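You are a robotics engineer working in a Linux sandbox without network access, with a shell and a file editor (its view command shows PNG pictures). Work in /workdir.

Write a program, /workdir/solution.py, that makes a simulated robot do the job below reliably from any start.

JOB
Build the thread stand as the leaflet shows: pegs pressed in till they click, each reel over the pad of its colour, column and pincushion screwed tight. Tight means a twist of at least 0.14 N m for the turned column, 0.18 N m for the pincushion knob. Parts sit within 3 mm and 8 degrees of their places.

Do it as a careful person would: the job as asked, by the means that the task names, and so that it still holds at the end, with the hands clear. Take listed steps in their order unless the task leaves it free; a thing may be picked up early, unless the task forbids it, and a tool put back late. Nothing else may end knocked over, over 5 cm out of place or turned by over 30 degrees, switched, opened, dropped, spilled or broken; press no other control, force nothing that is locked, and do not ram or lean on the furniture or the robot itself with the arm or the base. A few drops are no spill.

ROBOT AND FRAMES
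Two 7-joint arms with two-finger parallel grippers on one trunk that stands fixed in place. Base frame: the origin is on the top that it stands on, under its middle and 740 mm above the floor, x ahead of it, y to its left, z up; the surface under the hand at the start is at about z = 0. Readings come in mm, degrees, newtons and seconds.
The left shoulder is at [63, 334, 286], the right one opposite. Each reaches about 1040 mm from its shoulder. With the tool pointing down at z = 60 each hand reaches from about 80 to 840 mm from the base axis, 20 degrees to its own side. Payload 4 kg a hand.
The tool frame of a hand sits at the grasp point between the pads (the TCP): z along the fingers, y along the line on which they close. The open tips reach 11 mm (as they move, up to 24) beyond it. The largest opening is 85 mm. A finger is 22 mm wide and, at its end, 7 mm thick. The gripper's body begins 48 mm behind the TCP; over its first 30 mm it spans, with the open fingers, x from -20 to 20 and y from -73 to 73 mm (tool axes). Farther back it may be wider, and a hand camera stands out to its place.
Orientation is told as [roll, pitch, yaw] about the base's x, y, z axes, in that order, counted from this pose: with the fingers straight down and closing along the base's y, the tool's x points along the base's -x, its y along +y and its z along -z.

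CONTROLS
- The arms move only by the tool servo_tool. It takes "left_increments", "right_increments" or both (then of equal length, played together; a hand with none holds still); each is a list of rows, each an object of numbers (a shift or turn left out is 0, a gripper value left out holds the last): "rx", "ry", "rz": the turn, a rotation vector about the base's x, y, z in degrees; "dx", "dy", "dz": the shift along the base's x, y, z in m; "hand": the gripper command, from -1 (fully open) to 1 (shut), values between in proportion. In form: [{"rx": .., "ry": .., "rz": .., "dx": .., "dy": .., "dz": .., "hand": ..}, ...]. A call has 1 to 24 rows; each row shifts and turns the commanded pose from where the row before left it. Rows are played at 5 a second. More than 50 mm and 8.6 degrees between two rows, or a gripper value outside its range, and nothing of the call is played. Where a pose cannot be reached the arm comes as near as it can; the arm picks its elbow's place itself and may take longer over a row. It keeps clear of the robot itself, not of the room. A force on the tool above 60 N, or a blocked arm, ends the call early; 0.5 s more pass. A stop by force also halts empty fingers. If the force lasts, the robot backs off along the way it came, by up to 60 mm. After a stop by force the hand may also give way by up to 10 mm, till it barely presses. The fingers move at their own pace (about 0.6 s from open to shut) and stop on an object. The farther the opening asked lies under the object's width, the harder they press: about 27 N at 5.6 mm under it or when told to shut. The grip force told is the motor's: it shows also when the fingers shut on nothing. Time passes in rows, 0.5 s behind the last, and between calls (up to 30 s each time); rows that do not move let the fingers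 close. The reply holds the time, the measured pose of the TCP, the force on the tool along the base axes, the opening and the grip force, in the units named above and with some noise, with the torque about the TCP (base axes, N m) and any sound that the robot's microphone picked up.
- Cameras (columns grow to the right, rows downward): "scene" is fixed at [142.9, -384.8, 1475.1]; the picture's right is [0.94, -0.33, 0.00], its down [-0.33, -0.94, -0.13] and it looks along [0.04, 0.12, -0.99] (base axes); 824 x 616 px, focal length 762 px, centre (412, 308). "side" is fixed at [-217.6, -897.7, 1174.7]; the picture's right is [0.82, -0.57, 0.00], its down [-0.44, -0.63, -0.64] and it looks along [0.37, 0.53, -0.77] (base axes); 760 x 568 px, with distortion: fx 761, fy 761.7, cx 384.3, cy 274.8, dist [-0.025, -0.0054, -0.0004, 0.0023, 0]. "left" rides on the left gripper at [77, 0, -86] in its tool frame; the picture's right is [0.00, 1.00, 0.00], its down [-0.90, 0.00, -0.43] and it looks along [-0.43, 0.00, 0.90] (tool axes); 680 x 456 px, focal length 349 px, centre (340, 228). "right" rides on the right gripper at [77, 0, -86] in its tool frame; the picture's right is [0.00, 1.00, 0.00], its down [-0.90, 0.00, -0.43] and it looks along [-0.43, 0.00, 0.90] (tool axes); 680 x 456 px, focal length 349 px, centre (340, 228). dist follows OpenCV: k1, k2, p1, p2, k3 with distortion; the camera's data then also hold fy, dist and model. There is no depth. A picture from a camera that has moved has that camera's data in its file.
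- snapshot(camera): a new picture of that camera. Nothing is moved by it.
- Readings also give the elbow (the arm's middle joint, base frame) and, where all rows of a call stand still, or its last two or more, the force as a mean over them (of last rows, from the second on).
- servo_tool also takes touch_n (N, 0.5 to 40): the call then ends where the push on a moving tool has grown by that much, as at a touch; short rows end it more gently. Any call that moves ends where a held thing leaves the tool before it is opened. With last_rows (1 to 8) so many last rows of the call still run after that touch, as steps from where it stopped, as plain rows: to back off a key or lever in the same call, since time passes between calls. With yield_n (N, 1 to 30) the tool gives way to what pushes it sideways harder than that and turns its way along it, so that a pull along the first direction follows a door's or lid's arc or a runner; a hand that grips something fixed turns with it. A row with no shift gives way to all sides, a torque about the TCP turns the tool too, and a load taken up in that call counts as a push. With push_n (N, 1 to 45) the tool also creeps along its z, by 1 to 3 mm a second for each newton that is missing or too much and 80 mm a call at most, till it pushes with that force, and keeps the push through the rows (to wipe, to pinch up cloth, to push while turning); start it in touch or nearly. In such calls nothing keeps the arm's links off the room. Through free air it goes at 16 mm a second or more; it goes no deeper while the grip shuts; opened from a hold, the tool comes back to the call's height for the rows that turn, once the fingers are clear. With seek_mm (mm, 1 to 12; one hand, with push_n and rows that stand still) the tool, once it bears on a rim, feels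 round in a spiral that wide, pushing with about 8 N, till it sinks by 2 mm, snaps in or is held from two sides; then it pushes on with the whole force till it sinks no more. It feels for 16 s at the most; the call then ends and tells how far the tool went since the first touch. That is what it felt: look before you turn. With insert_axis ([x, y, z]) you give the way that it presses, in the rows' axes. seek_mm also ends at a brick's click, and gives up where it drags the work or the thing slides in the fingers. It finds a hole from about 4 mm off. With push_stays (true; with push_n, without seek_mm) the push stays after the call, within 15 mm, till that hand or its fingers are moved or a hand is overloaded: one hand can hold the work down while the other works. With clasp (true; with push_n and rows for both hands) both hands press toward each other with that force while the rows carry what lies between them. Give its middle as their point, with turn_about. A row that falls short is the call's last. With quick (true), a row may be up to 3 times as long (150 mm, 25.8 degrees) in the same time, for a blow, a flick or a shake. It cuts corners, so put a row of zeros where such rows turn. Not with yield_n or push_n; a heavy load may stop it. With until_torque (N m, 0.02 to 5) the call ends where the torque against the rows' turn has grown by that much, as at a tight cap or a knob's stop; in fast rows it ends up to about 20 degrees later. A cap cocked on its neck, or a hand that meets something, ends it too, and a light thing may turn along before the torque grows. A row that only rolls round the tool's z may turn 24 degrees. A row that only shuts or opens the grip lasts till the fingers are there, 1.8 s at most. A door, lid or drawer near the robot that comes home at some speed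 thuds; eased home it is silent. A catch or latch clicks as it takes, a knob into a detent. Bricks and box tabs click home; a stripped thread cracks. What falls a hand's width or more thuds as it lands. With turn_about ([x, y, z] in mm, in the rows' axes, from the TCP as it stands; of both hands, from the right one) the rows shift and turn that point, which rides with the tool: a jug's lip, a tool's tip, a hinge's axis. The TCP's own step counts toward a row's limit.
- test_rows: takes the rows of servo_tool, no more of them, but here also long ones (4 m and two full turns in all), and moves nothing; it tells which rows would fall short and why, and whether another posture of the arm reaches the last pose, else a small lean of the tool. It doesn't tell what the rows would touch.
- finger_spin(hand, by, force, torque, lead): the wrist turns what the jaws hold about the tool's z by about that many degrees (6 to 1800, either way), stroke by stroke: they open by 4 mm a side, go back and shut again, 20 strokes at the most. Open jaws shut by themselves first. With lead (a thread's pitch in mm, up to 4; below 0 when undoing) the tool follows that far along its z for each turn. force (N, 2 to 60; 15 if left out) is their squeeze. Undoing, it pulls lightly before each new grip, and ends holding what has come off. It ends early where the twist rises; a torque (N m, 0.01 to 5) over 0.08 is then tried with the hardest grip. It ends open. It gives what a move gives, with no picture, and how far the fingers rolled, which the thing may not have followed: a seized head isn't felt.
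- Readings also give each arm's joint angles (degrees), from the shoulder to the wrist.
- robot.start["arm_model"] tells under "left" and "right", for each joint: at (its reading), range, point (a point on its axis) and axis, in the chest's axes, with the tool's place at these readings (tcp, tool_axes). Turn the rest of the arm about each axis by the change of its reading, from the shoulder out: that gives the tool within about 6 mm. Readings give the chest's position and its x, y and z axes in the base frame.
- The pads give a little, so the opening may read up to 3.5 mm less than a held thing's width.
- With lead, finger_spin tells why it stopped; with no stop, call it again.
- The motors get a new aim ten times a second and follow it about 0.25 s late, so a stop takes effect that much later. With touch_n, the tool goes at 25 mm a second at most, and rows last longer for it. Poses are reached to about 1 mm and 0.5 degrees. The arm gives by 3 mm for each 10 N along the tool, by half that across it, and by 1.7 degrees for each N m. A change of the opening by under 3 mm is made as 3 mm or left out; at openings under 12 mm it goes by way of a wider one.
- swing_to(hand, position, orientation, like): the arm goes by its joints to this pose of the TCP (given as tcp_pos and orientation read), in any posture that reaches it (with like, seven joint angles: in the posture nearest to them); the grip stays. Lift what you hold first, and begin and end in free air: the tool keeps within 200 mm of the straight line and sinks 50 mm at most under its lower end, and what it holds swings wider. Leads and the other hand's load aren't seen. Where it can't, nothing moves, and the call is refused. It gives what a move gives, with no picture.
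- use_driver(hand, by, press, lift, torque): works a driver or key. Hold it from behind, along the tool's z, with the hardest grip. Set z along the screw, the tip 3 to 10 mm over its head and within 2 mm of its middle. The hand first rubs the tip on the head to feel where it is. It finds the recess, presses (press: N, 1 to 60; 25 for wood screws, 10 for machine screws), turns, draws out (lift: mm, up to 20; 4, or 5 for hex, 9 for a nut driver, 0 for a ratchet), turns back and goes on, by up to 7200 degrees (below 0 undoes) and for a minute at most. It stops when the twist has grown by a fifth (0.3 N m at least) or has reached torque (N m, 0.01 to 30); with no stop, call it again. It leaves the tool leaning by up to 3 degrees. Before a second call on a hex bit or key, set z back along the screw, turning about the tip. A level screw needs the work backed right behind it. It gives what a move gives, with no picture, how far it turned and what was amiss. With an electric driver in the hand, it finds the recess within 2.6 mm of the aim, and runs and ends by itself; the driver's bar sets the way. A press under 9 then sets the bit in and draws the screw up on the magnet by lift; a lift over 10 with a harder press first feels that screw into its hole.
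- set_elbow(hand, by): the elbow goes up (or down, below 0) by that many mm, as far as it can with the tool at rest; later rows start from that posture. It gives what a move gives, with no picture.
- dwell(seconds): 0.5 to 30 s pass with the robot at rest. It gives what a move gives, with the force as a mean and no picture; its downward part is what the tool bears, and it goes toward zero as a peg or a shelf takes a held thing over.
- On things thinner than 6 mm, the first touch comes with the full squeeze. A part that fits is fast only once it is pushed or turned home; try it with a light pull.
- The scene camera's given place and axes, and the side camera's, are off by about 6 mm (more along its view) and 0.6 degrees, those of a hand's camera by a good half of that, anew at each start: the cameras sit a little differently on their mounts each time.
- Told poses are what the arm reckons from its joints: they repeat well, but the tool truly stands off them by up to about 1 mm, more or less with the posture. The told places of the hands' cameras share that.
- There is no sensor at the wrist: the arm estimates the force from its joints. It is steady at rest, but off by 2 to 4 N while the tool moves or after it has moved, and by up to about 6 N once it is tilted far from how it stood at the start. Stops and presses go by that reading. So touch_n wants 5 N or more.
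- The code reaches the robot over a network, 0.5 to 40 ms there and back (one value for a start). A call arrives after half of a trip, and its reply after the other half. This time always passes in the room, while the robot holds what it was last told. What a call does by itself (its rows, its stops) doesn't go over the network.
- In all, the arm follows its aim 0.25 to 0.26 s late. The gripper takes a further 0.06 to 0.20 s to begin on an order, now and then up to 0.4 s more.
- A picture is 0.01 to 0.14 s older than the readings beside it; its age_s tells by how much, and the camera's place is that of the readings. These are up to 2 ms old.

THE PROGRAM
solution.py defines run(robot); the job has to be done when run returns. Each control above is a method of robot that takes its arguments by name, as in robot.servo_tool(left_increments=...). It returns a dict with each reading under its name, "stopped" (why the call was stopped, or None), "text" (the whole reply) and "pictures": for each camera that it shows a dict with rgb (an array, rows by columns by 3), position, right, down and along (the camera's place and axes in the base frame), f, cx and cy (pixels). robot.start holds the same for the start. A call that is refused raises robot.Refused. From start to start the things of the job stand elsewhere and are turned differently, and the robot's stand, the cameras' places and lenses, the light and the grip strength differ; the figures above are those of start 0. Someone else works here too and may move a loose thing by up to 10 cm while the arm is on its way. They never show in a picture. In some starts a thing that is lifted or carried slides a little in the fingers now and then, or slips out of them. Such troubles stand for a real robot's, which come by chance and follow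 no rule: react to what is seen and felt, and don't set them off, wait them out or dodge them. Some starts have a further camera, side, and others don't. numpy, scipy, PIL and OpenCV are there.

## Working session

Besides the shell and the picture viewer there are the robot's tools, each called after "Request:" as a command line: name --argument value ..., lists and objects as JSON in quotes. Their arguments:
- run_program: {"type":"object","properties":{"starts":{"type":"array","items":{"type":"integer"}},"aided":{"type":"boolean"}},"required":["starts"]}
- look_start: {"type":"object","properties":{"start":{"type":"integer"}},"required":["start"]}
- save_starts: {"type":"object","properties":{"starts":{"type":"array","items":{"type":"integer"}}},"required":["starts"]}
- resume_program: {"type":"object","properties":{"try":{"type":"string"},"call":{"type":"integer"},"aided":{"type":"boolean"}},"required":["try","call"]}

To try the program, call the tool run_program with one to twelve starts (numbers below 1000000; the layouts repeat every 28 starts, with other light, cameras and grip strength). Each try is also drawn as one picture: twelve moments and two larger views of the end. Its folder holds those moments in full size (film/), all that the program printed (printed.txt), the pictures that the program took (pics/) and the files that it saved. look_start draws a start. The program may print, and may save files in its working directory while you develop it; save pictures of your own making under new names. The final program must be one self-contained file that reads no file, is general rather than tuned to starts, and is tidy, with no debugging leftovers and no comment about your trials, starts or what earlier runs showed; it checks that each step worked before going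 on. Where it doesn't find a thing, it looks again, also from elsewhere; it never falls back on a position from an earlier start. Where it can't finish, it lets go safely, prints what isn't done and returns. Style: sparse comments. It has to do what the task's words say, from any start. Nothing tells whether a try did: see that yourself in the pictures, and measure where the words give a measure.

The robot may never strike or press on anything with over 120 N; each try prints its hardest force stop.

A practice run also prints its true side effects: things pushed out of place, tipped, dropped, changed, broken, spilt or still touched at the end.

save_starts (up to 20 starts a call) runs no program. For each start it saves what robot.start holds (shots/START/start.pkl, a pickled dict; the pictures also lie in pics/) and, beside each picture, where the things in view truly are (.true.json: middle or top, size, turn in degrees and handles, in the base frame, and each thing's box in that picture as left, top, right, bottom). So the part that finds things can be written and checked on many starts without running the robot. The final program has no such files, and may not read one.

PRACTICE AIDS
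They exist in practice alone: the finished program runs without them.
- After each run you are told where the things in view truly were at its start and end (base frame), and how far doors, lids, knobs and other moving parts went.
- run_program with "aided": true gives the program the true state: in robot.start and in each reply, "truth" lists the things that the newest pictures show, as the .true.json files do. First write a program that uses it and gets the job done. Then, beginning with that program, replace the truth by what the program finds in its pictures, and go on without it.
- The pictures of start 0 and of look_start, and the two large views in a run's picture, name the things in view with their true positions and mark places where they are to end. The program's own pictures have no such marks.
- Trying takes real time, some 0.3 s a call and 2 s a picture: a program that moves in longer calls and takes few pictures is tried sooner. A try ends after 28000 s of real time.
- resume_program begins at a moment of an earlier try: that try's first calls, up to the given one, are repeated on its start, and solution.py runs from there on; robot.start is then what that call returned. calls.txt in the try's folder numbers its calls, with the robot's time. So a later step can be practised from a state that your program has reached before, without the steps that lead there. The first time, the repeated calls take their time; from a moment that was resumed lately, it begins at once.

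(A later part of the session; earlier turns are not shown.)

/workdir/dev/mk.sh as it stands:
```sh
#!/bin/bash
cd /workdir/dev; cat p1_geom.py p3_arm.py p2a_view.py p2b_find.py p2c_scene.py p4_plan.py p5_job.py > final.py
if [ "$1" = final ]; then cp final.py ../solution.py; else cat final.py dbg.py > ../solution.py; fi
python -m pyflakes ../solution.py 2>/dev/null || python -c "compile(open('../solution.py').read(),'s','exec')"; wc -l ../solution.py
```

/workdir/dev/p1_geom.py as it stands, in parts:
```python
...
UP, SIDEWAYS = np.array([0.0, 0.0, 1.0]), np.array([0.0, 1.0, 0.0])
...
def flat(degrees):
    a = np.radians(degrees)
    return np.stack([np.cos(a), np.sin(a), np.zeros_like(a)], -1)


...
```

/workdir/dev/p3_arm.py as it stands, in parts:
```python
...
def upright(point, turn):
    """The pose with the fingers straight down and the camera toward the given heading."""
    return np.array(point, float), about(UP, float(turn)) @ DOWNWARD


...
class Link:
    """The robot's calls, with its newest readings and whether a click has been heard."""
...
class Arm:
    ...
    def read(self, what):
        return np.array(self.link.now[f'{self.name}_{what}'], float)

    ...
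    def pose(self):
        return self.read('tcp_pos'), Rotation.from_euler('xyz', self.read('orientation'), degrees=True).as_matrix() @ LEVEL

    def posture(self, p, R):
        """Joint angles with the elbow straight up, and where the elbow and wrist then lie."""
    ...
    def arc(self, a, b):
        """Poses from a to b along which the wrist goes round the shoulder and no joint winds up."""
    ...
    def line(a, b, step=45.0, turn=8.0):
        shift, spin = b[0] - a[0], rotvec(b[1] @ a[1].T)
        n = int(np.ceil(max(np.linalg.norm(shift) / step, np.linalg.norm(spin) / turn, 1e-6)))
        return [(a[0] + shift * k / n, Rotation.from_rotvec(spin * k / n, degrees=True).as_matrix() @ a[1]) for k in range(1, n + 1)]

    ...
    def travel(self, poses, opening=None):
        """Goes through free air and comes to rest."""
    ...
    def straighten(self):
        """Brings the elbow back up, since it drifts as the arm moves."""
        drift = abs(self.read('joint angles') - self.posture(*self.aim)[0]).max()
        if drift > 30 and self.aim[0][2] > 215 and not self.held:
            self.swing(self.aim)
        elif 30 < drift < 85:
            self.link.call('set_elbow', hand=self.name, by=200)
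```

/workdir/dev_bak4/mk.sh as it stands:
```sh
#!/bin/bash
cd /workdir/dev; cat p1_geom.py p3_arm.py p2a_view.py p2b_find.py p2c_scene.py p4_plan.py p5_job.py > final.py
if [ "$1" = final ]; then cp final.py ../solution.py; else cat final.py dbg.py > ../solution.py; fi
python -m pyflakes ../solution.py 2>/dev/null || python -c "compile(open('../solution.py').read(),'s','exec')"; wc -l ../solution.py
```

```bash
cd /workdir/dev; sed -n 200,400p p2b_find.py; cat fake.py; cat stage.py; cat dbg.py
```

```text
def best_posture(postures, seed, views, ground, near):
    """The posture (a list of things round the origin) that suits the colours best, moved to its place near the seed."""
    shifts = np.mgrid[-6:7, -6:7, 0:1].reshape(3, -1).T * np.clip(postures[0][0].shape.radius / 7, 2.0, 4.0)
    options = []
    for posture in postures:
        things = [thing.at(thing.base + seed) for thing in posture]
        total = sum(evidence(things, view, ground, shifts, near)[1] for view in views)
        options.append((total.max(), [thing.at(thing.base + shifts[total.argmax()]) for thing in things]))
    return max(options, key=lambda option: option[0])[1]


def tumbled(name, shape, seed, views, ground, near):
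    """The few postures near the seed, at any height and tilt, that suit the colours best."""
    chance = np.random.default_rng(0)
    picked = chance.permutation(len(shape.patches[0]))[:160]
    points, normals, areas, materials = (column[picked] for column in shape.patches)
    span = max(shape.radius, shape.height / 2)
    near = [other for other in near if gap(other.cloud(), seed).min() < span + 15 or gap(other.middle, seed) < other.shape.radius]
    top = max([seed[2]] + [other.cloud()[:, 2].max() for other in near])
    middles = chance.uniform(seed - [0.7 * span, 0.7 * span, 0], [*(seed[:2] + 0.7 * span), top + span], (1600, 3))
    axes = unit(chance.normal(size=(1600, 3)))
    for spread in np.geomspace(0.35, 0.04, 9):
        across = unit(np.cross(axes, [0.31, 0.52, 0.8]))
        frames = np.stack([across, np.cross(axes, across), axes], 1)
        offsets, outward = (points - UP * shape.height / 2) @ frames, normals @ frames
        middles[:, 2] = np.maximum(middles[:, 2], ground.height(middles, -span) - 1 - offsets[..., 2].min(1))
        core = middles[:, None] + 0.85 * offsets
        totals = -sum(other.shape.contains((core - other.base) @ frame(other.axis)) @ areas for other in near) * 40.0 * len(views)
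        for view in views:
            facing = np.maximum(outward @ unit(view.camera()[0] - middles)[..., None], 0)[..., 0]
            row, column = view.cells(view.project(middles[:, None] + offsets))
            totals = totals + (odds(view, ground)[materials, row, column] * facing) @ areas
        ranks, leaders = np.argsort(-totals), []
        while len(ranks) and len(leaders) < 12:
            leaders.append(ranks[0])
            alike = axes[ranks] @ axes[ranks[0]]
            alike = (abs(alike) if shape.reversible else alike) > 0.9
            ranks = ranks[~alike | (np.linalg.norm(middles[ranks] - middles[ranks[0]], axis=1) > span / 2)]
        best = [Thing(name, shape, middles[i] - axes[i] * shape.height / 2, axes[i]) for i in leaders[:3]]
        parents, moved = np.repeat(leaders, 40), np.arange(40 * len(leaders))[:, None] % 40 > 0
        middles = middles[parents] + moved * chance.normal(size=(len(parents), 3)) * spread * span * 0.6
        axes = unit(axes[parents] + moved * chance.normal(size=(len(parents), 3)) * spread)
    return best


def lying(name, shape, turn):
    """The part on its side round the origin."""
    axis = about(flat(turn), shape.lies) @ UP
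    lowest = (shape.corners @ [-np.hypot(*axis[:2]), axis[2]]).min()
    return Thing(name, shape, -axis * [1, 1, 0] * shape.height / 2 - UP * lowest, axis)


def resting(name, shape):
    """The usual ways in which a loose part stands or lies round the origin."""
    yield [Thing(name, shape, np.zeros(3))] + [Thing('socket', SOCKET, np.zeros(3))] * (shape is PEG)
    if shape.lies and shape is not PEG:
        yield from ([lying(name, shape, turn)] for turn in np.arange(0, 180 if shape.reversible else 360, 15.0))


def levelled(thing, ground):
    """The part standing or lying flat on the ground, if it nearly does."""
    shape, spot = thing.shape, thing.middle * [1, 1, 0] + UP * ground.height(thing.middle, 0)
    for plain in [thing.at(np.zeros(3), UP)] + ([lying(thing.name, shape, heading(thing.axis) + 90)] if shape.lies else []):
        if angle(plain.axis, thing.axis) < 6 and abs(plain.middle[2] + spot[2] - thing.middle[2]) < 3.5:
            return plain.at(plain.base + spot)
    return None


def refine(things, views, others, shift=3.0, rise=2.0, tilt=8.0):
    """Fits a part, and whatever stands upright with it, to the edges."""
    part, axes = things[0], frame(things[0].axis)

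    def build(x):
        axis = unit(part.axis + axes[:, :2] @ np.radians(x[3:]))
        return [part.at(part.middle + x[:3] - axis * part.shape.height / 2, axis)] + [t.at(t.base + x[:3]) for t in things[1:]]

    x, support = fit(build, [shift, shift, rise, tilt, tilt], views, others, slack=shift)
    return build(x), support


def best_refit(part, view, others):
    """Fits a loose part in a close view; a reel or the dish may turn out to lean on something."""
    thing = part[0]

    def stood(axis):
        return [thing.at(thing.middle - axis * thing.shape.height / 2, axis)]

    guesses, tilt = [part], 4.0
    if thing.shape is DISH or (thing.shape in REELS.values() and thing.tilt < 50):
        lean = 7.0 if thing.shape is DISH else 13.0
        guesses += [stood(UP)] + [stood(about(flat(turn), lean) @ UP) for turn in (0.0, 90.0, 180.0, 270.0)]
    if thing.shape is KNOB and thing.tilt < 7:
        guesses, tilt = [stood(UP)], 0.1
    fits = [refine(refine(guess, [view], others, 4.0, 1.5, tilt)[0], [view], others, 1.5, 1.0, tilt / 2) for guess in guesses]
    return max(fits, key=lambda entry: entry[1] + 0.03 * (entry is fits[0]))


def fit_held(held, view, touched=False):
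    """Where the part lies between the pads, and the support for that; a touch has settled how far it has slid."""
    down, pads = -unit(view.pose[1][2] * [1, 0, 1]), UP * (tip_reach(held.shape.width) - 10)

    def fitted(slide, tilt):
        def build(x):
            turn = about(SIDEWAYS, tilt + x[3])
            shift = np.cross(down, SIDEWAYS) * x[0] + SIDEWAYS * x[1] + down * (slide + x[2])
            return [held.at(pads + turn @ (held.base - pads) + shift, turn @ held.axis).carried(view.pose)]

        x, support = fit(build, [2.0 if touched else 1.0, 0.4, 0.6 if touched else 1.5, 2.0], [view])
        return build(x)[0].relative(view.pose), support - 0.04 * sum([slide != 0, slide < -4, tilt != 0])

    fits = []
    for tilt in (0, 6, -6, 12, -12, 20, -20):
        if all(support < 0.7 for _, support in fits):
            fits += [fitted(slide, tilt) for slide in ((0,) if touched else (0, 4, 8, 12, 17, -4, -8, -12))]
    return max(fits, key=lambda entry: entry[1])


def fit_height(thing, view, others, span):
    """How high a part sits on its upright axis, and the support for that."""
    fits = []
    for lift in np.arange(0, span + 1, 4.0):
        x, support = fit(lambda x: [thing.at(thing.base + UP * lift + x)], [0.4, 0.4, 2.0], [view], others, 2.0)
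        fits.append((thing.at(thing.base + UP * lift + x), support))
    return max(fits, key=lambda entry: entry[1] + 0.04 * (entry is fits[0]))


class Sighting:
    """A part (with its socket, if it has one) fitted to some views, and how well they bear it out."""

    def __init__(self, things, views, ground, near, seated=False):
        self.views, self.near = views, near
        self.things, _ = refine(things, views, near)
        part, beside = self.things[0], near + self.things[1:]
        part = part.flipped() if part.shape.reversible and part.tilt > 90 else part
        plain = levelled(part, ground)
        self.things[:1], self.support = refine([plain or part], views, beside, 1.5, 1.0, 2.0)
        self.like, self.area = likeness(self.things[:1], views, ground, beside)
        self.part = self.things[0] = ground.bearing(self.things[0])
        printed = not ground.holds(part.middle, 15) and (not plain or (part.shape is PEG and part.tilt < 50))
        self.likely = self.support > (0.6 if part.shape is PEG else 0.5) and self.like > 0 and not printed
        self.clear = bool(plain or seated or things[1:]) and self.support > 0.68 and self.like > 0.3
        self.clear |= bool(seated or things[1:]) and self.support > 0.5 and self.like > 1.3
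        self.prior = 1.1 if plain or things[1:] else 0.55 if part.shape is DISH and part.tilt > 90 else 1.0

    def worth(self, like=None):
        like = min(self.like if like is None else like, 2)
        return self.prior * self.support ** 2 * (like + 1) * np.sqrt(self.area * len(self.views))


def sightings(name, shape, views, ground, others, most, thorough):
    """The likeliest places for such a part: in the usual postures or, if thorough, in any."""
    found = []
    for margin in (15, -20)[:1 + thorough]:
        places = [seed for seed in seeds(shape, views, ground, others, margin) if margin > 0 or not ground.holds(seed, 15)]
        for seed in places[:most]:
            chosen, near = surroundings(seed + UP * shape.height / 2, views, others)
            if len(chosen) > thorough:
                postures = [best_posture(list(resting(name, shape)), seed, chosen, ground, near)]
                postures += [[thing] for thing in tumbled(name, shape, seed, chosen, ground, near)] if thorough else []
                found += [Sighting(things, chosen, ground, near) for things in postures]
        found = [sighting for sighting in found if (sighting.likely if thorough else sighting.clear)]
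        if any(sighting.support > 0.68 for sighting in found):
            break
    return distinct(found)


def distinct(found):
    kept = []
    for sighting in sorted(found, key=lambda sighting: -sighting.worth()):
        if all(np.linalg.norm(sighting.part.middle - other.part.middle) > sighting.part.shape.radius + 8 for other in kept):
            kept.append(sighting)
    return kept


def sort_reels(colours, views, ground, others, thorough):
    """The reels of these colours; each colour goes to the reel that it suits best, given the rest."""
    found = distinct([s for c in colours for s in sightings(c + ' reel', REELS[c], views, ground, others, 4 if thorough else 6, thorough)])
    reels = [[Thing(c + ' reel', REELS[c], s.part.base, s.part.axis) for c in colours] for s in found]
    likes = [np.array([likeness([reel], s.views, ground, s.near)[0] for reel in row]) for row, s in zip(reels, found)]
    worths = [[s.worth(like) * (like > max(0, row.max() - 0.3)) for like in row] for row, s in zip(likes, found)]
    for i, k in zip(*linear_sum_assignment(worths, maximize=True)) if found else []:
        if worths[i][k] > 0:
            found[i].part = found[i].things[0] = reels[i][k]
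            yield found[i]
import time,sys,os,pickle
for f in ('p1_geom','p3_arm','p2a_view','p2b_find','p2c_scene','p4_plan','p5_job','truthlib'):
    exec(compile(open(f+'.py').read(),f+'.py','exec'))
np.set_printoptions(precision=1,suppress=True,linewidth=200)
def ground_of(g):
    G=Ground.__new__(Ground); G.right,G.left,G.far=g.right-10,g.left-20,g.far+3
    G.boards={n:Board([*b[:2],0],0.) for n,b in zip(('tray','wood'),g.b)}
    return G
class FakeRobot:
    class Refused(Exception): pass
    def __init__(s,start): s.start=start; s.job=None; s.t=0
    def put(s,arm,p,R,w=None):
        o={f'{arm.name}_tcp_pos':p,f'{arm.name}_orientation':Rotation.from_matrix(R@LEVEL).as_euler('xyz',degrees=True),f'{arm.name}_elbow':arm.posture(p,R)[1],f'{arm.name}_joint angles':arm.posture(p,R)[0],'text':'heard: snap torque asked for','stopped':None}
        if w is not None: o[f'{arm.name}_width']=w
        return o
    def arm(s,k): return next(a for a in s.job.arms if a.name+'_increments' in k or k.get('hand')==a.name)
    def servo_tool(s,**k):
        a=s.arm(k); p,R=a.pose; w=None
        for r in k[a.name+'_increments']:
            p=p+1000*np.array([r['dx'],r['dy'],r['dz']]); R=Rotation.from_rotvec([r['rx'],r['ry'],r['rz']],degrees=True).as_matrix()@R
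            if 'hand' in r: w=max((1-r['hand'])*42.5, s.job.want if r['hand']==1 else 0)
            s.t+=.2
        o=s.put(a,p,R,w)
        if k.get('touch_n')==5 and not a.held: return dict(o,stopped='touch',**{a.name+'_tcp_pos':p+UP*5})
        return o
    def test_rows(s,**k): return dict(text='')
    def swing_to(s,**k): return s.put(s.arm(k),np.array(k['position']),Rotation.from_euler('xyz',k['orientation'],degrees=True).as_matrix()@LEVEL)
    def finger_spin(s,**k): return dict(text='torque asked for')
class FakeJob(Job):
    want=0; notes=[]
    def look(s,arm): return None
    def survey(s):
        s.lost=False; s.notes.append('SURVEY')
    def close_in(s,g,part): s.want=g.shape.width; s.notes.append('%s%s:%s%s%d'%(part[0].name[:3],'*'*int(part[0].tilt>50),'E'*(type(g) is EndGrasp),g.arm.name[0],g.lean))
    def aim_at(s,*a): pass
    def check_seat(s,*a): pass
    def put_down(s,arm,t): r=Job.put_down(s,arm,t); s.notes+=['STAND' if t.tilt<50 else 'RELAY']*r; return r
    def regrip(s,arm,step): s.notes.append('regrip'); return Job.regrip(s,arm,step)
    def route(s,arm,pose,opening=None):
        r=Job.route(s,arm,pose,opening)
        if r is None: s.notes.append('NOROUTE-'+sys._getframe(1).f_code.co_name+'-'+sys._getframe(2).f_code.co_name); s.bad=(arm,arm.aim,pose,opening,arm.held)
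        return r
fit_held=lambda held,*a:(held,1)
def make(s):
    r=FakeRobot(pickle.load(open(f'../shots/{s}/start.pkl','rb'))); j=r.job=FakeJob(r); j.notes=[]
    foot,loose,g=truth_world(load_truth(s)); j.scene.ground=ground_of(g); j.scene.foot=foot
    j.scene.loose=[[t]+[Thing('socket',SOCKET,t.base)]*(t.shape is PEG) for t in loose]; j.lost=False
    j.unfold()
    return j
if __name__=='__main__':
  for s in (map(int,sys.argv[1:]) if sys.argv[1:] else range(28)):
    j=make(s); t0=time.time()
    for arm in j.arms:
        n=0; base=j.scene.foot.base; outward=heading(base-arm.shoulder)
        for roll,height in ((0,230),(-75,170),(75,155)):
            n+=any(j.go(arm,upright(base+out*flat(outward)+UP*height,outward+roll),JAW_SPAN) for out in (10,45,80))
        if n<3: j.notes.append(f'CAL{n}')
    j.unfold=lambda:None
    try: j.build(); j.finish()
    except GiveUp as e: j.notes.append('GIVEUP '+str(e))
    print(s,' '.join(j.notes),'%.0fs'%(time.time()-t0),flush=True)

# ---- staging beside the post
def _true(name):
    t = [t for t in _S['truth'] if name.split()[0] + ' cotton' in t['name']]
    return t and (t[0]['centre'], t[0]['tilt'], 'r %.0f phi %.0f' % (gap(t[0]['centre'], [60, 330, 0]), heading(np.array(t[0]['centre']) - [60, 330, 0])))
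def _get(self, step):
    for k in range(6):
        try:
            if self.lost: self.survey()
            for a in self.arms:
                if a.held: self.put_aside(a)
            if k == 0: print('   lies at', _true(step.name), [(p[0].middle.round().tolist(), round(p[0].tilt)) for p in self.scene.loose if p[0].name == step.name])
            return self.fetch(step)
        except (Trouble, self.link.robot.Refused) as e:
            print('   setback', e); self.recover()
def _stage(self):
    rng = np.random.default_rng(); post = np.array([60., 330, 0]); self.unfold()
    self.scene.open_steps = lambda: STAGES[1]
    self.survey()
    names = [p[0].name for p in sorted(self.scene.loose, key=lambda p: gap(p[0].middle, post)) if 'reel' in p[0].name]
    for name in names[1:3]:
        step = next(s for s in STEPS if s.name == name)
        if gap(next(p[0].middle for p in self.scene.loose if p[0].name == name), post) < 165:
            arm = _get(self, step); t = self.load(arm)[0]
            any(self.put_down(arm, t.at(s, UP)) for s in self.free_spots(t, 30) if gap(s, post) > 300)
    step = next(s for s in STEPS if s.name == names[0]); arm = _get(self, step)
    for n in range(5):
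        if not arm: print('FAILED'); return
        t = self.load(arm)[0]; t.shape = t.shape.plain
        any(self.put_down(arm, t.at(s, UP)) for s in self.free_spots(t, 30))
        if arm.held: self.put_aside(arm)
        if self.lost: self.survey()
        part = next(p for p in self.scene.loose if p[0].name == step.name)
        rooms = [self.room(x, part[0]) for x in self.arms]
        free = [r.side_grasps(part[0], (45,), (32,)) + r.side_grasps(part[0], (60,), (32,)) for r in rooms]
        for _ in range(300):
            phi = rng.uniform(-100, 100); out = flat(phi); stand = rng.random() < 0.12
            t = Thing(step.name, step.shape, np.zeros(3)) if stand else lying(step.name, step.shape, rng.uniform(0, 360))
            spot = post + out * 122; t = t.at(t.base + spot + UP * (self.scene.ground.height(spot, 20) + 3 * (not stand)))
            R = about(UP, phi) @ about(SIDEWAYS, 40.) @ DOWNWARD; tip = R[:, 2] * tip_reach(20.)
            z = 13 + self.scene.ground.height(post + out * 190, 45)
            a = (post + out * 160 + UP * z - tip, R); hover = (a[0] + UP * 70, R)
            ex = (step.shape.radius if stand else 16 * abs(np.cross(t.axis, out)[2]) + 23 * abs(t.axis @ out) * 0.7)
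            b = (post + out * (46 + 2 * ex + 8 + rng.choice([-6, -6, 0, 8])) + UP * z - tip, R)
            pusher = next((x for x in self.arms if self.room(x).fits([hover, a, b]) and min(self.room(x).clearance(q, 20.) for q in (hover, a, b)) > 0), None)
            if pusher and self.scene.ground.holds(spot, 130 if phi > 0 else 0) and not self.scene.ground.height(spot, 20) * stand and all(gap(spot, o.middle) > o.shape.radius + 45 for o in self.scene.things()):
                plan = [(part, g, t) for r, f in zip(rooms, free) for _, g, _ in r.transfers(f, part[0], [t], 3)]
                if not plan: continue
                try:
                    self.options = lambda step: plan
                    try: got = self.pick_up(step)
                    finally: del self.options
                    if not got: continue
                    if not self.put_down(got[0], t): self.put_aside(got[0]); self.lost = True
                    break
                except Trouble as e:
                    print('   staging', e); self.recover(); self.lost = True; break
        else: print('no staging'); return
        if not self.lost and self.go(pusher, hover, 20.):
            pusher.follow(pusher.line(pusher.aim, a), touch_n=7.); pusher.follow(pusher.line(pusher.aim, b, step=5.), touch_n=6.)
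            pusher.follow(pusher.line(pusher.aim, a) + pusher.line(a, hover) + [hover])
        print('case', n, 'stand' if stand else 'lie', round(phi)); LOG('CASE', n)
        self.lost = True; t0 = self.link.now['time_s']; arm = _get(self, step)
        print('   ->', 'fetched' if arm else 'FAILED', '%.0f s' % (self.link.now['time_s'] - t0))
Job.build = _stage
_fp = Job.find_parts


# ---- development log
import os, pickle, traceback, time as _time
np.set_printoptions(precision=1, suppress=True, linewidth=200)
_log = open('log.txt', 'w', buffering=1)
_S = dict(link=None, truth=[], n=0)
def LOG(*a): print('[%.0f]' % _S['link'].now['time_s'], *a, file=_log)
_call = Link.call
def _c(self, name, **k):
    _S['link'] = self
    r = _call(self, name, **k)
    if name != 'test_rows': _S['n'] += 1
    if name == 'snapshot':
        _S['truth'] = r.get('truth') or []; _S['pic'] = _S.get('pic', 0) + 1
        LOG('   pic', _S['pic'], k['camera'])
    heard = [l for l in r['text'].splitlines() if l.startswith('heard')]
    h = k.get('hand') or next((x.split('_')[0] for x in k if x.endswith('increments')), None)
    if name == 'test_rows':
        if 'fall short' in r['text'] or not _S.get('tr'): LOG('   test_rows', r['text'][:300].replace('\n', ' | ')); _S['tr'] = 1
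    elif h and (r['stopped'] or heard or name != 'servo_tool' or len(k) > 1):
        LOG('   #%d' % _S['n'], name, h[0], {a: b for a, b in k.items() if 'incr' not in a and a not in ('hand', 'like', 'position', 'orientation')}, np.array(r[h + '_tcp_pos']), 'F', np.array(r[h + '_ft_force']), 'Tz %.2f' % r[h + '_torque'][2], 'w', r[h + '_width'], (r['stopped'] or '')[:75], heard or '',
            [l for l in r['text'].splitlines() if l.startswith(('fingers', 'strokes', 'stopped:'))] if name == 'finger_spin' else '')
    return r
Link.call = _c
def _tr(thing):
    key = {'peg': 'peg', 'column': 'column', 'dish': 'dish', 'knob': 'knob', 'foot': 'foot'}.get(thing.name, thing.name.split()[0] + ' cotton')
    c = [t for t in _S['truth'] if key in t['name']]
    mid = thing.middle
    if not c: return '%s %s t%.1f' % (thing.name, mid, thing.tilt)
    t = min(c, key=lambda t: np.linalg.norm(np.array(t['centre']) - mid))
    return '%s %s t%.1f err %s tt%d' % (thing.name, mid, thing.tilt, mid - t['centre'], t['tilt'])
def _wrap(owner, name, after=None, before=None):
    f = owner[name] if isinstance(owner, dict) else getattr(owner, name)
    def g(*a, **k):
        if before: before(*a, **k)
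        r = f(*a, **k)
        if after: after(r, *a, **k)
        return r
    if isinstance(owner, dict): owner[name] = g
    else: setattr(owner, name, g)
_G = run.__globals__
_fit = fit
def _f(*a, **k):
    r = _fit(*a, **k); _S.setdefault('sup', []).append(round(float(r[1]), 2)); return r
_G['fit'] = _f
def _sup():
    s = _S.get('sup', []); _S['sup'] = []; return s[-12:]
_wrap(_G, 'best_refit', lambda r, *a: LOG('  refit', _tr(r[0][0]), 'S%.2f' % r[1], 'moved', r[0][0].middle - a[0][0].middle, len(_sup())))
_wrap(_G, 'fit_held', lambda r, held, view, *a: LOG('  held', _tr(r[0].carried(view.pose)), 'base', r[0].base, 'was', held.base, 'tilt %.1f' % heading(np.array([-r[0].axis[2], r[0].axis[0]])), 'S%.2f' % r[1], len(_sup())))
_wrap(_G, 'fit_height', lambda r, *a: LOG('  height %.1f' % r[0].base[2], _tr(r[0]), _sup()))
_wrap(Scene, 'fit_foot', lambda r, s, *a, **k: LOG('  foot', _tr(s.foot.pieces()[0]), 'turn %.1f' % s.foot.turn, _sup()), lambda *a, **k: _sup())
_wrap(Scene, 'find_foot', lambda r, s, *a, **k: LOG('  foot found', r, r and _tr(s.foot.pieces()[0]), _sup()), lambda *a, **k: _sup())
_wrap(Job, 'calibrate', lambda r, j, arm: LOG('  trim', arm.name, j.eyes[arm].trim, _sup()))
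_wrap(Scene, 'find_parts', lambda r, s, *a: LOG('  parts', len(s.loose), *['%s%s/%.0f%s' % (p.part.name[:3], p.part.middle.round().astype(int).tolist(), p.part.tilt, '' if p.clear else '?%.2f' % p.support) for p in r[::-1]], 'ground', s.ground.right, s.ground.left, s.ground.far, len(_sup())))
_wrap(Job, 'install', before=lambda j, step: LOG('STEP', step, 'call', _S['n']))
_wrap(Job, 'survey', before=lambda j: LOG('SURVEY', 'call', _S['n']))
_wrap(Job, 'close_in', before=lambda j, g, p: LOG(' grasp', g.arm.name, 'spin', g.spin, 'lean', g.lean, g.flip, g.seat, 'q', g.arm.read('joint angles').round()))
_wrap(Job, 'carry', lambda r, j, arm, t, c: LOG(' carried', t.base, 'spin', r, 'w', arm.read('width'), 'q', arm.read('joint angles').round()))
_wrap(Job, 'press', before=lambda j, arm, s, f: LOG(' press', arm.name, f))
_wrap(Job, 'regrip', before=lambda j, arm, s: LOG(' regrip'))
_wrap(Job, 'put_down', before=lambda j, arm, t: LOG(' put_down', t.base, t.axis))
_wrap(Room, 'route', lambda r, room, a, b, *x, **k: r is None and LOG('   no route', room.arm.name, a[0], b[0]))
_wrap(Job, 'recover', before=lambda j: LOG('TROUBLE', traceback.format_exc().splitlines()[-1], [l.split(', ')[-1] for l in traceback.format_exc().splitlines() if 'File' in l]))
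_run = run
def run(robot):
    t0 = _time.time()
    try: _run(robot)
    except Exception: print(traceback.format_exc()[-900:])
    print('sim %.0f s, real %.0f s' % (_S['link'].now['time_s'], _time.time() - t0))
```

View /workdir/start0/pics/000_scene.png

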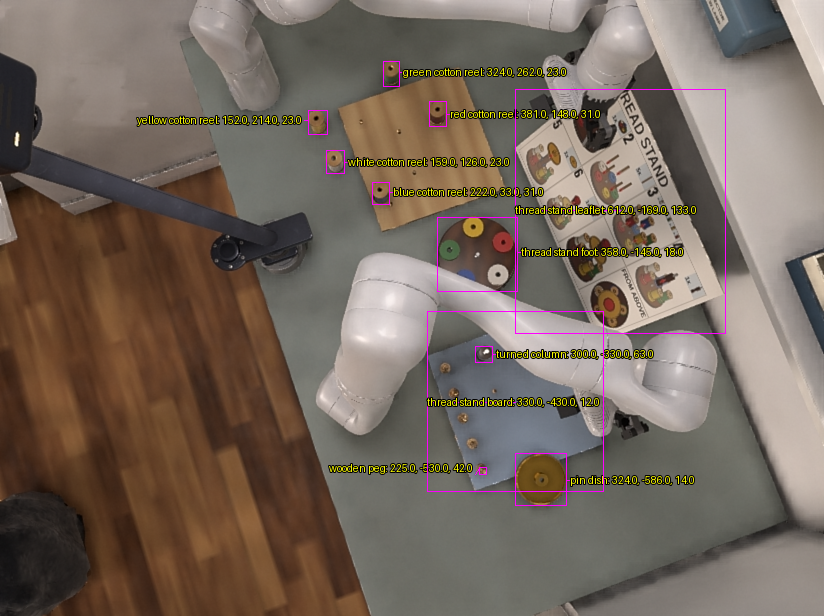

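```bash
cd /workdir; ls runs | tail -12; d=$(ls -d runs/033*270); grep -n "blocked" $d/log.txt | head; grep -n -B14 -A8 "blocked" $d/log.txt | cut -c1-260 | head -80; cat $d/printed.txt | tail -20; ls $d; tail -30 $d/calls.txt | cut -c1-200
```

```text
027_start219
028_start214
029_start214
030_start135
031_start214
032_start228
032_start242
032_start247
033_start256
033_start268
033_start270
033_start275
210:[589]    #317 servo_tool r {} [ 382.2 -430.2  258.9] F [ 1.   0.6 -0.3] Tz 0.19 w 13.6 stopped in row 9 (right hand): the arm was blocked (upper arm on something   
196-[541]  put_down [ 245. -550.    0.] [0. 0. 1.]
197-[547]  carried [ 245. -550.    0.] spin 0.0 w 32.0 q [-50.  31. -18. 120.  26.  51.  13.]
198-[547]    pic 76 right
199-[547]   held white reel [ 244.2 -549.3   68.7] t0.1 err [-0.8  0.7 -0.3] tt0 base [11.3 -0.5 42.2] was [11.   0.  41.8] tilt -19.9 S0.93 8
200-[550]    #300 servo_tool r {'touch_n': 5.0} [ 248.6 -550.8   42.7] F [-0.1  0.5 -0.5] Tz 0.00 w 32.0 stopped in row 7 (right hand): the force on the tool changed by as much as   
201-[556]  grasp right spin 0.0 lean -45 False 32 q [-37.  46. -14. 102.  27.  79.   7.]
202-[556]    pic 77 right
203-[556]   refit white reel [ 245.  -550.4   22.9] t0.2 err [-1.   0.6 -0.1] tt0 S0.95 moved [ 0.  -0.4  0.1] 12
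204-[560]    #306 servo_tool r {'touch_n': 7.0} [ 252.6 -550.7   39.3] F [-0.4  0.7 -2. ] Tz 0.12 w 44.8   
205-[563]  put_down [132.  226.5  19. ] [-0.9 -0.3 -0. ]
206-[574]  carried [132.  226.5  19. ] spin 180.0 w 32.0 q [  97.   53.  -20.   95.   73.   66. -143.]
207-[574]    pic 78 right
208-[574]   held white reel [111.1 219.7  63.7] t90.3 err [ 1.1  0.7 -1.3] tt90 base [23.3 -0.1 33.6] was [22.7  0.  33.2] tilt -45.5 S0.87 8
209-[578]    #313 servo_tool r {'touch_n': 5.0} [ 93.6 213.5  24.2] F [ 1.4  0.8 -2.9] Tz 0.11 w 32.0 stopped in row 9 (right hand): the force on the tool changed by as much as   
210:[589]    #317 servo_tool r {} [ 382.2 -430.2  258.9] F [ 1.   0.6 -0.3] Tz 0.19 w 13.6 stopped in row 9 (right hand): the arm was blocked (upper arm on something   
  File "solution.py", line 2099, in run
    try: _run(robot)
         ~~~~^^^^^^^
  File "solution.py", line 2026, in run
    job.build()
    ~~~~~~~~~^^
  File "solution.py", line 2160, in _stage
    if not self.lost and self.go(pusher, hover, 20.):
                         ~~~~~~~^^^^^^^^^^^^^^^^^^^^
  File "solution.py", line 1485, in go
    self.park(self.other(arm))
    ~~~~~~~~~^^^^^^^^^^^^^^^^^
  File "solution.py", line 1475, in park
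    arm.travel(self.route(arm, self.parking(arm), opening) or arm.arc(arm.aim, self.parking(arm)), opening)
    ~~~~~~~~~~^^^^^^^^^^^^^^^^^^^^^^^^^^^^^^^^^^^^^^^^^^^^^^^^^^^^^^^^^^^^^^^^^^^^^^^^^^^^^^^^^^^^^^^^^^^^^
  File "solution.py", line 473, in travel
    raise Stopped(f'the {self.name} arm {stopped.split(";")[0]}')
<run_path>.Stopped: the right arm stopped in row 9 (right hand): the arm was blocked (upper arm on something outside)

sim 589 s, real 537 s
calls.txt
film
film.png
log.txt
pics
printed.txt
solution.py
319 536.5 s servo_tool
320 537.2 s servo_tool
321 537.9 s servo_tool
322 539.5 s servo_tool
323 540.8 s servo_tool
324 540.9 s test_rows
325 546.4 s servo_tool
326 547.3 s servo_tool
327 547.3 s snapshot
328 548.5 s servo_tool
329 550.4 s servo_tool
330 551.5 s servo_tool
331 552.9 s servo_tool
332 553.1 s test_rows
333 555.5 s servo_tool
334 555.5 s snapshot
335 556.7 s servo_tool
336 559.8 s servo_tool
337 561.4 s servo_tool
338 562.7 s servo_tool
339 563.7 s test_rows
340 569.3 s servo_tool
341 574.4 s servo_tool
342 574.4 s snapshot
343 575.5 s servo_tool
344 577.7 s servo_tool
345 578.6 s servo_tool
346 580.0 s servo_tool
347 585.5 s servo_tool
348 588.9 s servo_tool
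```

```bash
cd /workdir; cat > solution.py <<'E'
def run(robot):
    s = robot.start
    for k in ('right_tcp_pos', 'right_orientation', 'right_joint angles', 'right_elbow', 'left_elbow'):
        print(k, s[k])
    print(s['text'][:400])
E
cat dev/mkres.sh; cat dev/res.py
```

```text
#!/bin/bash
# mkres.sh "PRESET expr" UPTO [extra file]
cd /workdir/dev; ./mk.sh >/dev/null; cat res.py >> ../solution.py; echo "PRESET = lambda s: $1; UPTO = $2" >> ../solution.py; [ -n "$3" ] && cat $3 >> ../solution.py; python3 -m py_compile ../solution.py && echo built

# ---- resume
_init = Job.__init__
def _i(self, robot):
    if 'arm_model' not in robot.start: robot.start['arm_model'] = {'left': {'point': [[60, 330, 0]]}, 'right': {'point': [[60, -330, 0]]}}
    _init(self, robot)
    _S['link'] = self.link
    for s in STEPS:
        if PRESET(s): self.scene.mounted[s] = s.home; self.done.append(s)
    self.unfold = self.recover
    def build(_b=self.build):
        keep = _G['STAGES']
        class Stages(tuple):
            def __iter__(s):
                import sys
                if sys._getframe(1).f_code.co_name == 'build': return iter([[x for x in st if not PRESET(x)] for st in keep[:UPTO]])
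                return iter(keep)
        _G['STAGES'] = Stages(keep); _b()
    self.build = build
Job.__init__ = _i
```

Request:
resume_program --try "033_start270" --call 348

```text
start 270: the program ran to its end; ended at 589 s after 0 calls; force stops 0; side effects: none; picture: runs/034_start270/film.png
truly, at the start (base frame, mm): thread stand foot middle [223.0, -23.0, 18.0], turned -72.0 degrees; red cotton reel middle [324.0, 148.0, 31.0], turned 176.0 degrees; yellow cotton reel middle [218.0, 276.0, 31.0], turned 18.0 degrees; green cotton reel middle [234.0, 436.0, 15.0], turned -7.0 degrees; blue cotton reel middle [78.0, 239.0, 23.0], turned -67.0 degrees; white cotton reel middle [130.0, 391.0, 26.0], turned 91.0 degrees; pin dish middle [259.0, -314.0, 16.0], turned 89.0 degrees; wooden peg middle [175.0, -180.0, 42.0], turned -90.0 degrees; wooden peg middle [175.0, -230.0, 42.0], turned -90.0 degrees; wooden peg middle [175.0, -280.0, 42.0], turned -90.0 degrees; wooden peg middle [175.0, -330.0, 42.0], turned -90.0 degrees; wooden peg middle [175.0, -380.0, 42.0], turned -90.0 degrees; turned column middle [250.0, -180.0, 63.0], turned -90.0 degrees; pincushion knob middle [364.0, -179.0, 33.0], turned -164.0 degrees; thread stand leaflet middle [546.0, 69.0, 133.0], turned -88.0 degrees; reel board middle [280.0, 250.0, 9.0], turned -90.0 degrees
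truly, at the end (base frame, mm): thread stand foot middle [223.0, -23.0, 18.0], turned -72.0 degrees; red cotton reel middle [326.0, 147.0, 31.0], turned 176.0 degrees; yellow cotton reel middle [219.0, 275.0, 31.0], turned 18.0 degrees; green cotton reel middle [234.0, 436.0, 15.0], turned -7.0 degrees; blue cotton reel middle [321.0, -476.0, 23.0], turned -44.0 degrees; white cotton reel middle [110.0, 217.0, 16.0], turned 110.0 degrees; pin dish middle [259.0, -314.0, 16.0], turned 89.0 degrees; wooden peg middle [175.0, -180.0, 42.0], turned -90.0 degrees; wooden peg middle [175.0, -230.0, 42.0], turned -90.0 degrees; wooden peg middle [175.0, -280.0, 42.0], turned -90.0 degrees; wooden peg middle [175.0, -330.0, 42.0], turned -90.0 degrees; wooden peg middle [175.0, -380.0, 42.0], turned -90.0 degrees; turned column middle [250.0, -180.0, 63.0], turned -90.0 degrees; pincushion knob middle [364.0, -179.0, 33.0], turned -164.0 degrees; thread stand board middle [280.0, -280.0, 12.0], turned -90.0 degrees; reel board middle [281.0, 249.0, 9.0], turned -89.0 degrees
right_tcp_pos [382.2, -430.4, 258.9]
right_orientation [-13.7, -11.7, -169.7]
right_joint angles [-67.0, 53.1, -93.5, 93.2, 36.3, 97.6, -20.0]
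right_elbow [179.0, -641.0, 543.0]
left_elbow [46.1, 335.9, 706.1]
time_s: 588.9
left_tcp_pos: [304.3, 467.8, 270.5]
left_orientation: [-0.4, 0.5, -150.7]
left_ft_force: [-1.0, 0.0, 0.1]
left_torque: [0.0, -0.13, 0.12]
left_width: 13.6
left_grasp_force: 0.1
left_joint angles: [-0.6, -2.4, 27.8, 115.8, 1.6, 65.8, -1.5]
left_elbow: [46.1, 335.9, 706.1]
right_tcp_pos: [382.2, -430.4, 258.9]
right_orientation: [-13.7, -11.7, -169.7]
right_ft_force: [1.0, 0.6, -0.3]
r
```

```bash
cd /workdir; cat dev/p1_geom.py dev/p3_arm.py > solution.py; cat >> solution.py <<'E'

def run(robot):
    np.set_printoptions(precision=0, suppress=True, linewidth=200)
    robot.start['arm_model'] = {'left': {'point': [[60, 330, 0]]}, 'right': {'point': [[60, -330, 0]]}}
    link = Link(robot); arm = Arm(link, 'right')
    goal = upright(arm.shoulder * [1, 1, 0] + 280 * flat(-42.) + UP * 270, -42.)
    top = (np.append(arm.aim[0][:2], 270), arm.aim[1])
    poses = arm.line(arm.aim, top) + [top] + arm.arc(top, goal)
    print(len(poses), 'rows')
    def show(tag): print(tag, arm.pose[0], arm.read('joint angles'), arm.posture(*arm.aim)[0], 'elbow off', arm.read('elbow') - arm.posture(*arm.aim)[1], 't', link.now['time_s'])
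    show('start')
    for i in range(0, len(poses), 4):
        arm.travel(poses[i:i + 4]); show(i + 4)
        if (i + 4) % 16 == 0:
            arm.straighten(); show('straightened')
E
```

```text
(no output)
```

Request:
resume_program --try "033_start270" --call 346

```text
start 270: the program ran to its end; ended at 590 s after 7 calls; force stops 0; side effects: none; picture: runs/035_start270/film.png
truly, at the start (base frame, mm): thread stand foot middle [223.0, -23.0, 18.0], turned -72.0 degrees; red cotton reel middle [324.0, 148.0, 31.0], turned 176.0 degrees; yellow cotton reel middle [218.0, 276.0, 31.0], turned 18.0 degrees; green cotton reel middle [234.0, 436.0, 15.0], turned -7.0 degrees; blue cotton reel middle [78.0, 239.0, 23.0], turned -67.0 degrees; white cotton reel middle [130.0, 391.0, 26.0], turned 91.0 degrees; pin dish middle [259.0, -314.0, 16.0], turned 89.0 degrees; wooden peg middle [175.0, -180.0, 42.0], turned -90.0 degrees; wooden peg middle [175.0, -230.0, 42.0], turned -90.0 degrees; wooden peg middle [175.0, -280.0, 42.0], turned -90.0 degrees; wooden peg middle [175.0, -330.0, 42.0], turned -90.0 degrees; wooden peg middle [175.0, -380.0, 42.0], turned -90.0 degrees; turned column middle [250.0, -180.0, 63.0], turned -90.0 degrees; pincushion knob middle [364.0, -179.0, 33.0], turned -164.0 degrees; thread stand leaflet middle [546.0, 69.0, 133.0], turned -88.0 degrees; reel board middle [280.0, 250.0, 9.0], turned -90.0 degrees
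truly, at the end (base frame, mm): thread stand foot middle [223.0, -23.0, 18.0], turned -72.0 degrees; red cotton reel middle [326.0, 147.0, 31.0], turned 176.0 degrees; yellow cotton reel middle [219.0, 275.0, 31.0], turned 18.0 degrees; green cotton reel middle [234.0, 436.0, 15.0], turned -7.0 degrees; blue cotton reel middle [321.0, -476.0, 23.0], turned -44.0 degrees; white cotton reel middle [110.0, 217.0, 16.0], turned 110.0 degrees; pin dish middle [259.0, -314.0, 16.0], turned 89.0 degrees; wooden peg middle [175.0, -180.0, 42.0], turned -90.0 degrees; wooden peg middle [175.0, -230.0, 42.0], turned -90.0 degrees; wooden peg middle [175.0, -280.0, 42.0], turned -90.0 degrees; wooden peg middle [175.0, -330.0, 42.0], turned -90.0 degrees; wooden peg middle [175.0, -380.0, 42.0], turned -90.0 degrees; turned column middle [250.0, -180.0, 63.0], turned -90.0 degrees; pincushion knob middle [364.0, -179.0, 33.0], turned -164.0 degrees; reel board middle [281.0, 249.0, 9.0], turned -89.0 degrees; thread stand board middle [280.0, -280.0, 12.0], turned -90.0 degrees
25 rows
start [ 94. 213.  94.] [  97.   50.  -20.   95.   70.   67. -140.] [ 110.   48.    0.   95.   58.   55. -133.] elbow off [ 71.  27. -11.] t 580.0
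4 [ 94. 213. 270.] [  94.   35.  -26.   86.   60.   80. -118.] [ 110.   32.    0.   86.   48.   70. -111.] elbow off [ 64.  27. -10.] t 581.6
8 [174.  90. 270.] [  83.   20.  -26.  108.   56.   71. -119.] [ 103.   18.    0.  108.   49.   64. -113.] elbow off [53. 14. -4.] t 583.3
12 [249. -48. 270.] [  70.    5.  -23.  123.   47.   63. -107.] [  91.    5.    0.  124.   46.   61. -105.] elbow off [18.  0. -0.] t 585.0
16 [ 334. -171.  270.] [ 50.   2.  -9. 120.  34.  63. -77.] [ 59.   2.   0. 120.  34.  63. -77.] elbow off [ 7. -4. -1.] t 586.5
straightened [ 334. -171.  270.] [ 50.   2.  -9. 120.  34.  63. -77.] [ 59.   2.   0. 120.  34.  63. -77.] elbow off [ 7. -4. -1.] t 586.5
20 [ 353. -333.  270.] [ 28.  -1.  10. 117.  19.  65. -44.] [ 18.  -0.  -0. 117.  19.  65. -44.] elbow off [ 1. -6.  0.] t 588.1
24 [ 293. -486.  270.] [  5.  -2.  34. 116.   5.  66. -10.] [-30.  -1.  -0. 115.   4.  66.  -9.] elbow off [ -6. -11.  -1.] t 589.6
28 [ 267. -517.  270.] [ -1.  -3.  40. 116.   2.  66.  -1.] [-42.  -1.  -0. 115.  -0.  66.  -0.] elbow off [-11. -12.  -1.] t 590.5
```

```bash
cd /workdir; cat > solution.py <<'E'
def run(robot):
    s = robot.start
    for k in ('right_tcp_pos', 'right_orientation', 'right_joint angles', 'right_elbow', 'left_tcp_pos'):
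        print(k, s[k])
E
grep -n "ground" runs/033_start270/log.txt | tail -2 | rev | cut -c1-60 | rev
```

```text
bash: rev: command not found
bash: rev: command not found
```

Request:
resume_program --try "033_start270" --call 347

```text
start 270: the program ran to its end; ended at 586 s after 0 calls; force stops 0; side effects: none; picture: runs/036_start270/film.png
truly, at the start (base frame, mm): thread stand foot middle [223.0, -23.0, 18.0], turned -72.0 degrees; red cotton reel middle [324.0, 148.0, 31.0], turned 176.0 degrees; yellow cotton reel middle [218.0, 276.0, 31.0], turned 18.0 degrees; green cotton reel middle [234.0, 436.0, 15.0], turned -7.0 degrees; blue cotton reel middle [78.0, 239.0, 23.0], turned -67.0 degrees; white cotton reel middle [130.0, 391.0, 26.0], turned 91.0 degrees; pin dish middle [259.0, -314.0, 16.0], turned 89.0 degrees; wooden peg middle [175.0, -180.0, 42.0], turned -90.0 degrees; wooden peg middle [175.0, -230.0, 42.0], turned -90.0 degrees; wooden peg middle [175.0, -280.0, 42.0], turned -90.0 degrees; wooden peg middle [175.0, -330.0, 42.0], turned -90.0 degrees; wooden peg middle [175.0, -380.0, 42.0], turned -90.0 degrees; turned column middle [250.0, -180.0, 63.0], turned -90.0 degrees; pincushion knob middle [364.0, -179.0, 33.0], turned -164.0 degrees; thread stand leaflet middle [546.0, 69.0, 133.0], turned -88.0 degrees; reel board middle [280.0, 250.0, 9.0], turned -90.0 degrees
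truly, at the end (base frame, mm): thread stand foot middle [223.0, -23.0, 18.0], turned -72.0 degrees; red cotton reel middle [326.0, 147.0, 31.0], turned 176.0 degrees; yellow cotton reel middle [219.0, 275.0, 31.0], turned 18.0 degrees; green cotton reel middle [234.0, 436.0, 15.0], turned -7.0 degrees; blue cotton reel middle [321.0, -476.0, 23.0], turned -44.0 degrees; white cotton reel middle [110.0, 217.0, 16.0], turned 110.0 degrees; pin dish middle [259.0, -314.0, 16.0], turned 89.0 degrees; wooden peg middle [175.0, -180.0, 42.0], turned -90.0 degrees; wooden peg middle [175.0, -230.0, 42.0], turned -90.0 degrees; wooden peg middle [175.0, -280.0, 42.0], turned -90.0 degrees; wooden peg middle [175.0, -330.0, 42.0], turned -90.0 degrees; wooden peg middle [175.0, -380.0, 42.0], turned -90.0 degrees; turned column middle [250.0, -180.0, 63.0], turned -90.0 degrees; pincushion knob middle [364.0, -179.0, 33.0], turned -164.0 degrees; thread stand board middle [280.0, -280.0, 12.0], turned -90.0 degrees; reel board middle [281.0, 249.0, 9.0], turned -89.0 degrees
right_tcp_pos [276.3, -260.9, 229.8]
right_orientation [1.1, -10.0, -179.3]
right_joint angles [-51.8, 32.9, -96.7, 119.2, 26.9, 75.4, -56.9]
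right_elbow [188.0, -513.0, 643.0]
left_tcp_pos [304.4, 467.6, 270.5]
```

```bash
cd /workdir; grep -o "ground .*" runs/033_start270/log.txt | tail -2; cat dev/truthlib.py; cat dev/ed.py; grep -n "no route" runs/033_start270/log.txt | tail -3; cp keep/solution_026.py solution.py
```

```text
ground -660.0 630.0 425.0 12
ground -660.0 630.0 425.0 12
import json
def load_truth(s):
    th={}
    for k in (s%28,s%28+28):
      for c in ['scene','right','left','side']:
        try: d=json.load(open(f'/workdir/shots/{k}/pics/000_{c}.true.json'))
        except Exception: continue
        for t in d['things']:
            key=(t['name'],round(t['centre'][1]/10) if 'peg' in t['name'] else 0)
            if k==s or key not in th: th[key]=t
    return list(th.values())
def truth_thing(t, hint=None):
    n=t['name']
    if 'peg' in n: name,shape='peg',PEG
    elif 'cotton reel' in n: c=n.split()[0]; name,shape=c+' reel',REELS[c]
    elif 'column' in n: name,shape='column',COLUMN
    elif 'dish' in n: name,shape='dish',DISH
    elif 'knob' in n: name,shape='knob',KNOB
    else: return None
    c=np.array(t['centre'],float); tilt=t['tilt']
    if tilt>50: axis=flat(t['yaw']+90.)
    elif tilt>3 and hint is not None: axis=UP*np.cos(np.radians(tilt))+hint(c)*np.sin(np.radians(tilt))
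    else: axis=UP; c[2]=t['foot_top_z'][0]+shape.height/2
    return Thing(name,shape,c-axis*shape.height/2,axis)
def truth_foot(t):
    return Foot([t['centre'][0],t['centre'][1],0],t['yaw']-90.)
class TruthGround:
    def __init__(s,bx,by):
        s.b=[(bx,by),(bx,by+530)]; s.far=bx+130; s.right=by-370; s.left=by+930
    def height(s,p):
        return np.max([8.*((abs(p[...,0]-x)<133)&(abs(p[...,1]-y)<138)) for x,y in s.b],0)
    def hint(s,c):
        x,y=min(s.b,key=lambda b:abs(b[1]-c[1])); d=c[:2]-[x,y]; i=int(np.argmax(abs(d)-[130,135])); v=np.zeros(3); v[i]=np.sign(d[i]); return v
    def spots(s):
        g=np.mgrid[120:s.far-50:25,s.right+100:s.left-100:25,0:1].reshape(3,-1).T.astype(float)
        return g[np.all([(abs(g[:,0]-x)>165)|(abs(g[:,1]-y)>170) for x,y in s.b],0)]
def truth_world(T):
    col=[t for t in T if 'column' in t['name']][0]['centre']
    ground=TruthGround(col[0]+30,col[1]-100)
    foot=truth_foot([t for t in T if 'foot' in t['name']][0])
    loose=[x for x in (truth_thing(t,ground.hint) for t in T if 'peg' not in t['name']) if x]
    loose+=[Thing('peg',PEG,[col[0]-75,col[1]-50*i,8]) for i in range(5)]
    return foot,loose,ground
def sub(f, pairs):
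    s=open(f).read()
    for a,b in pairs:
        assert s.count(a)==1,(f,a,s.count(a))
        s=s.replace(a,b)
    open(f,'w').write(s)
def between(f,a,b,new):
    s=open(f).read(); i=s.index(a); j=s.index(b,i) if b else len(s); open(f,'w').write(s[:i]+new+s[j:])
```

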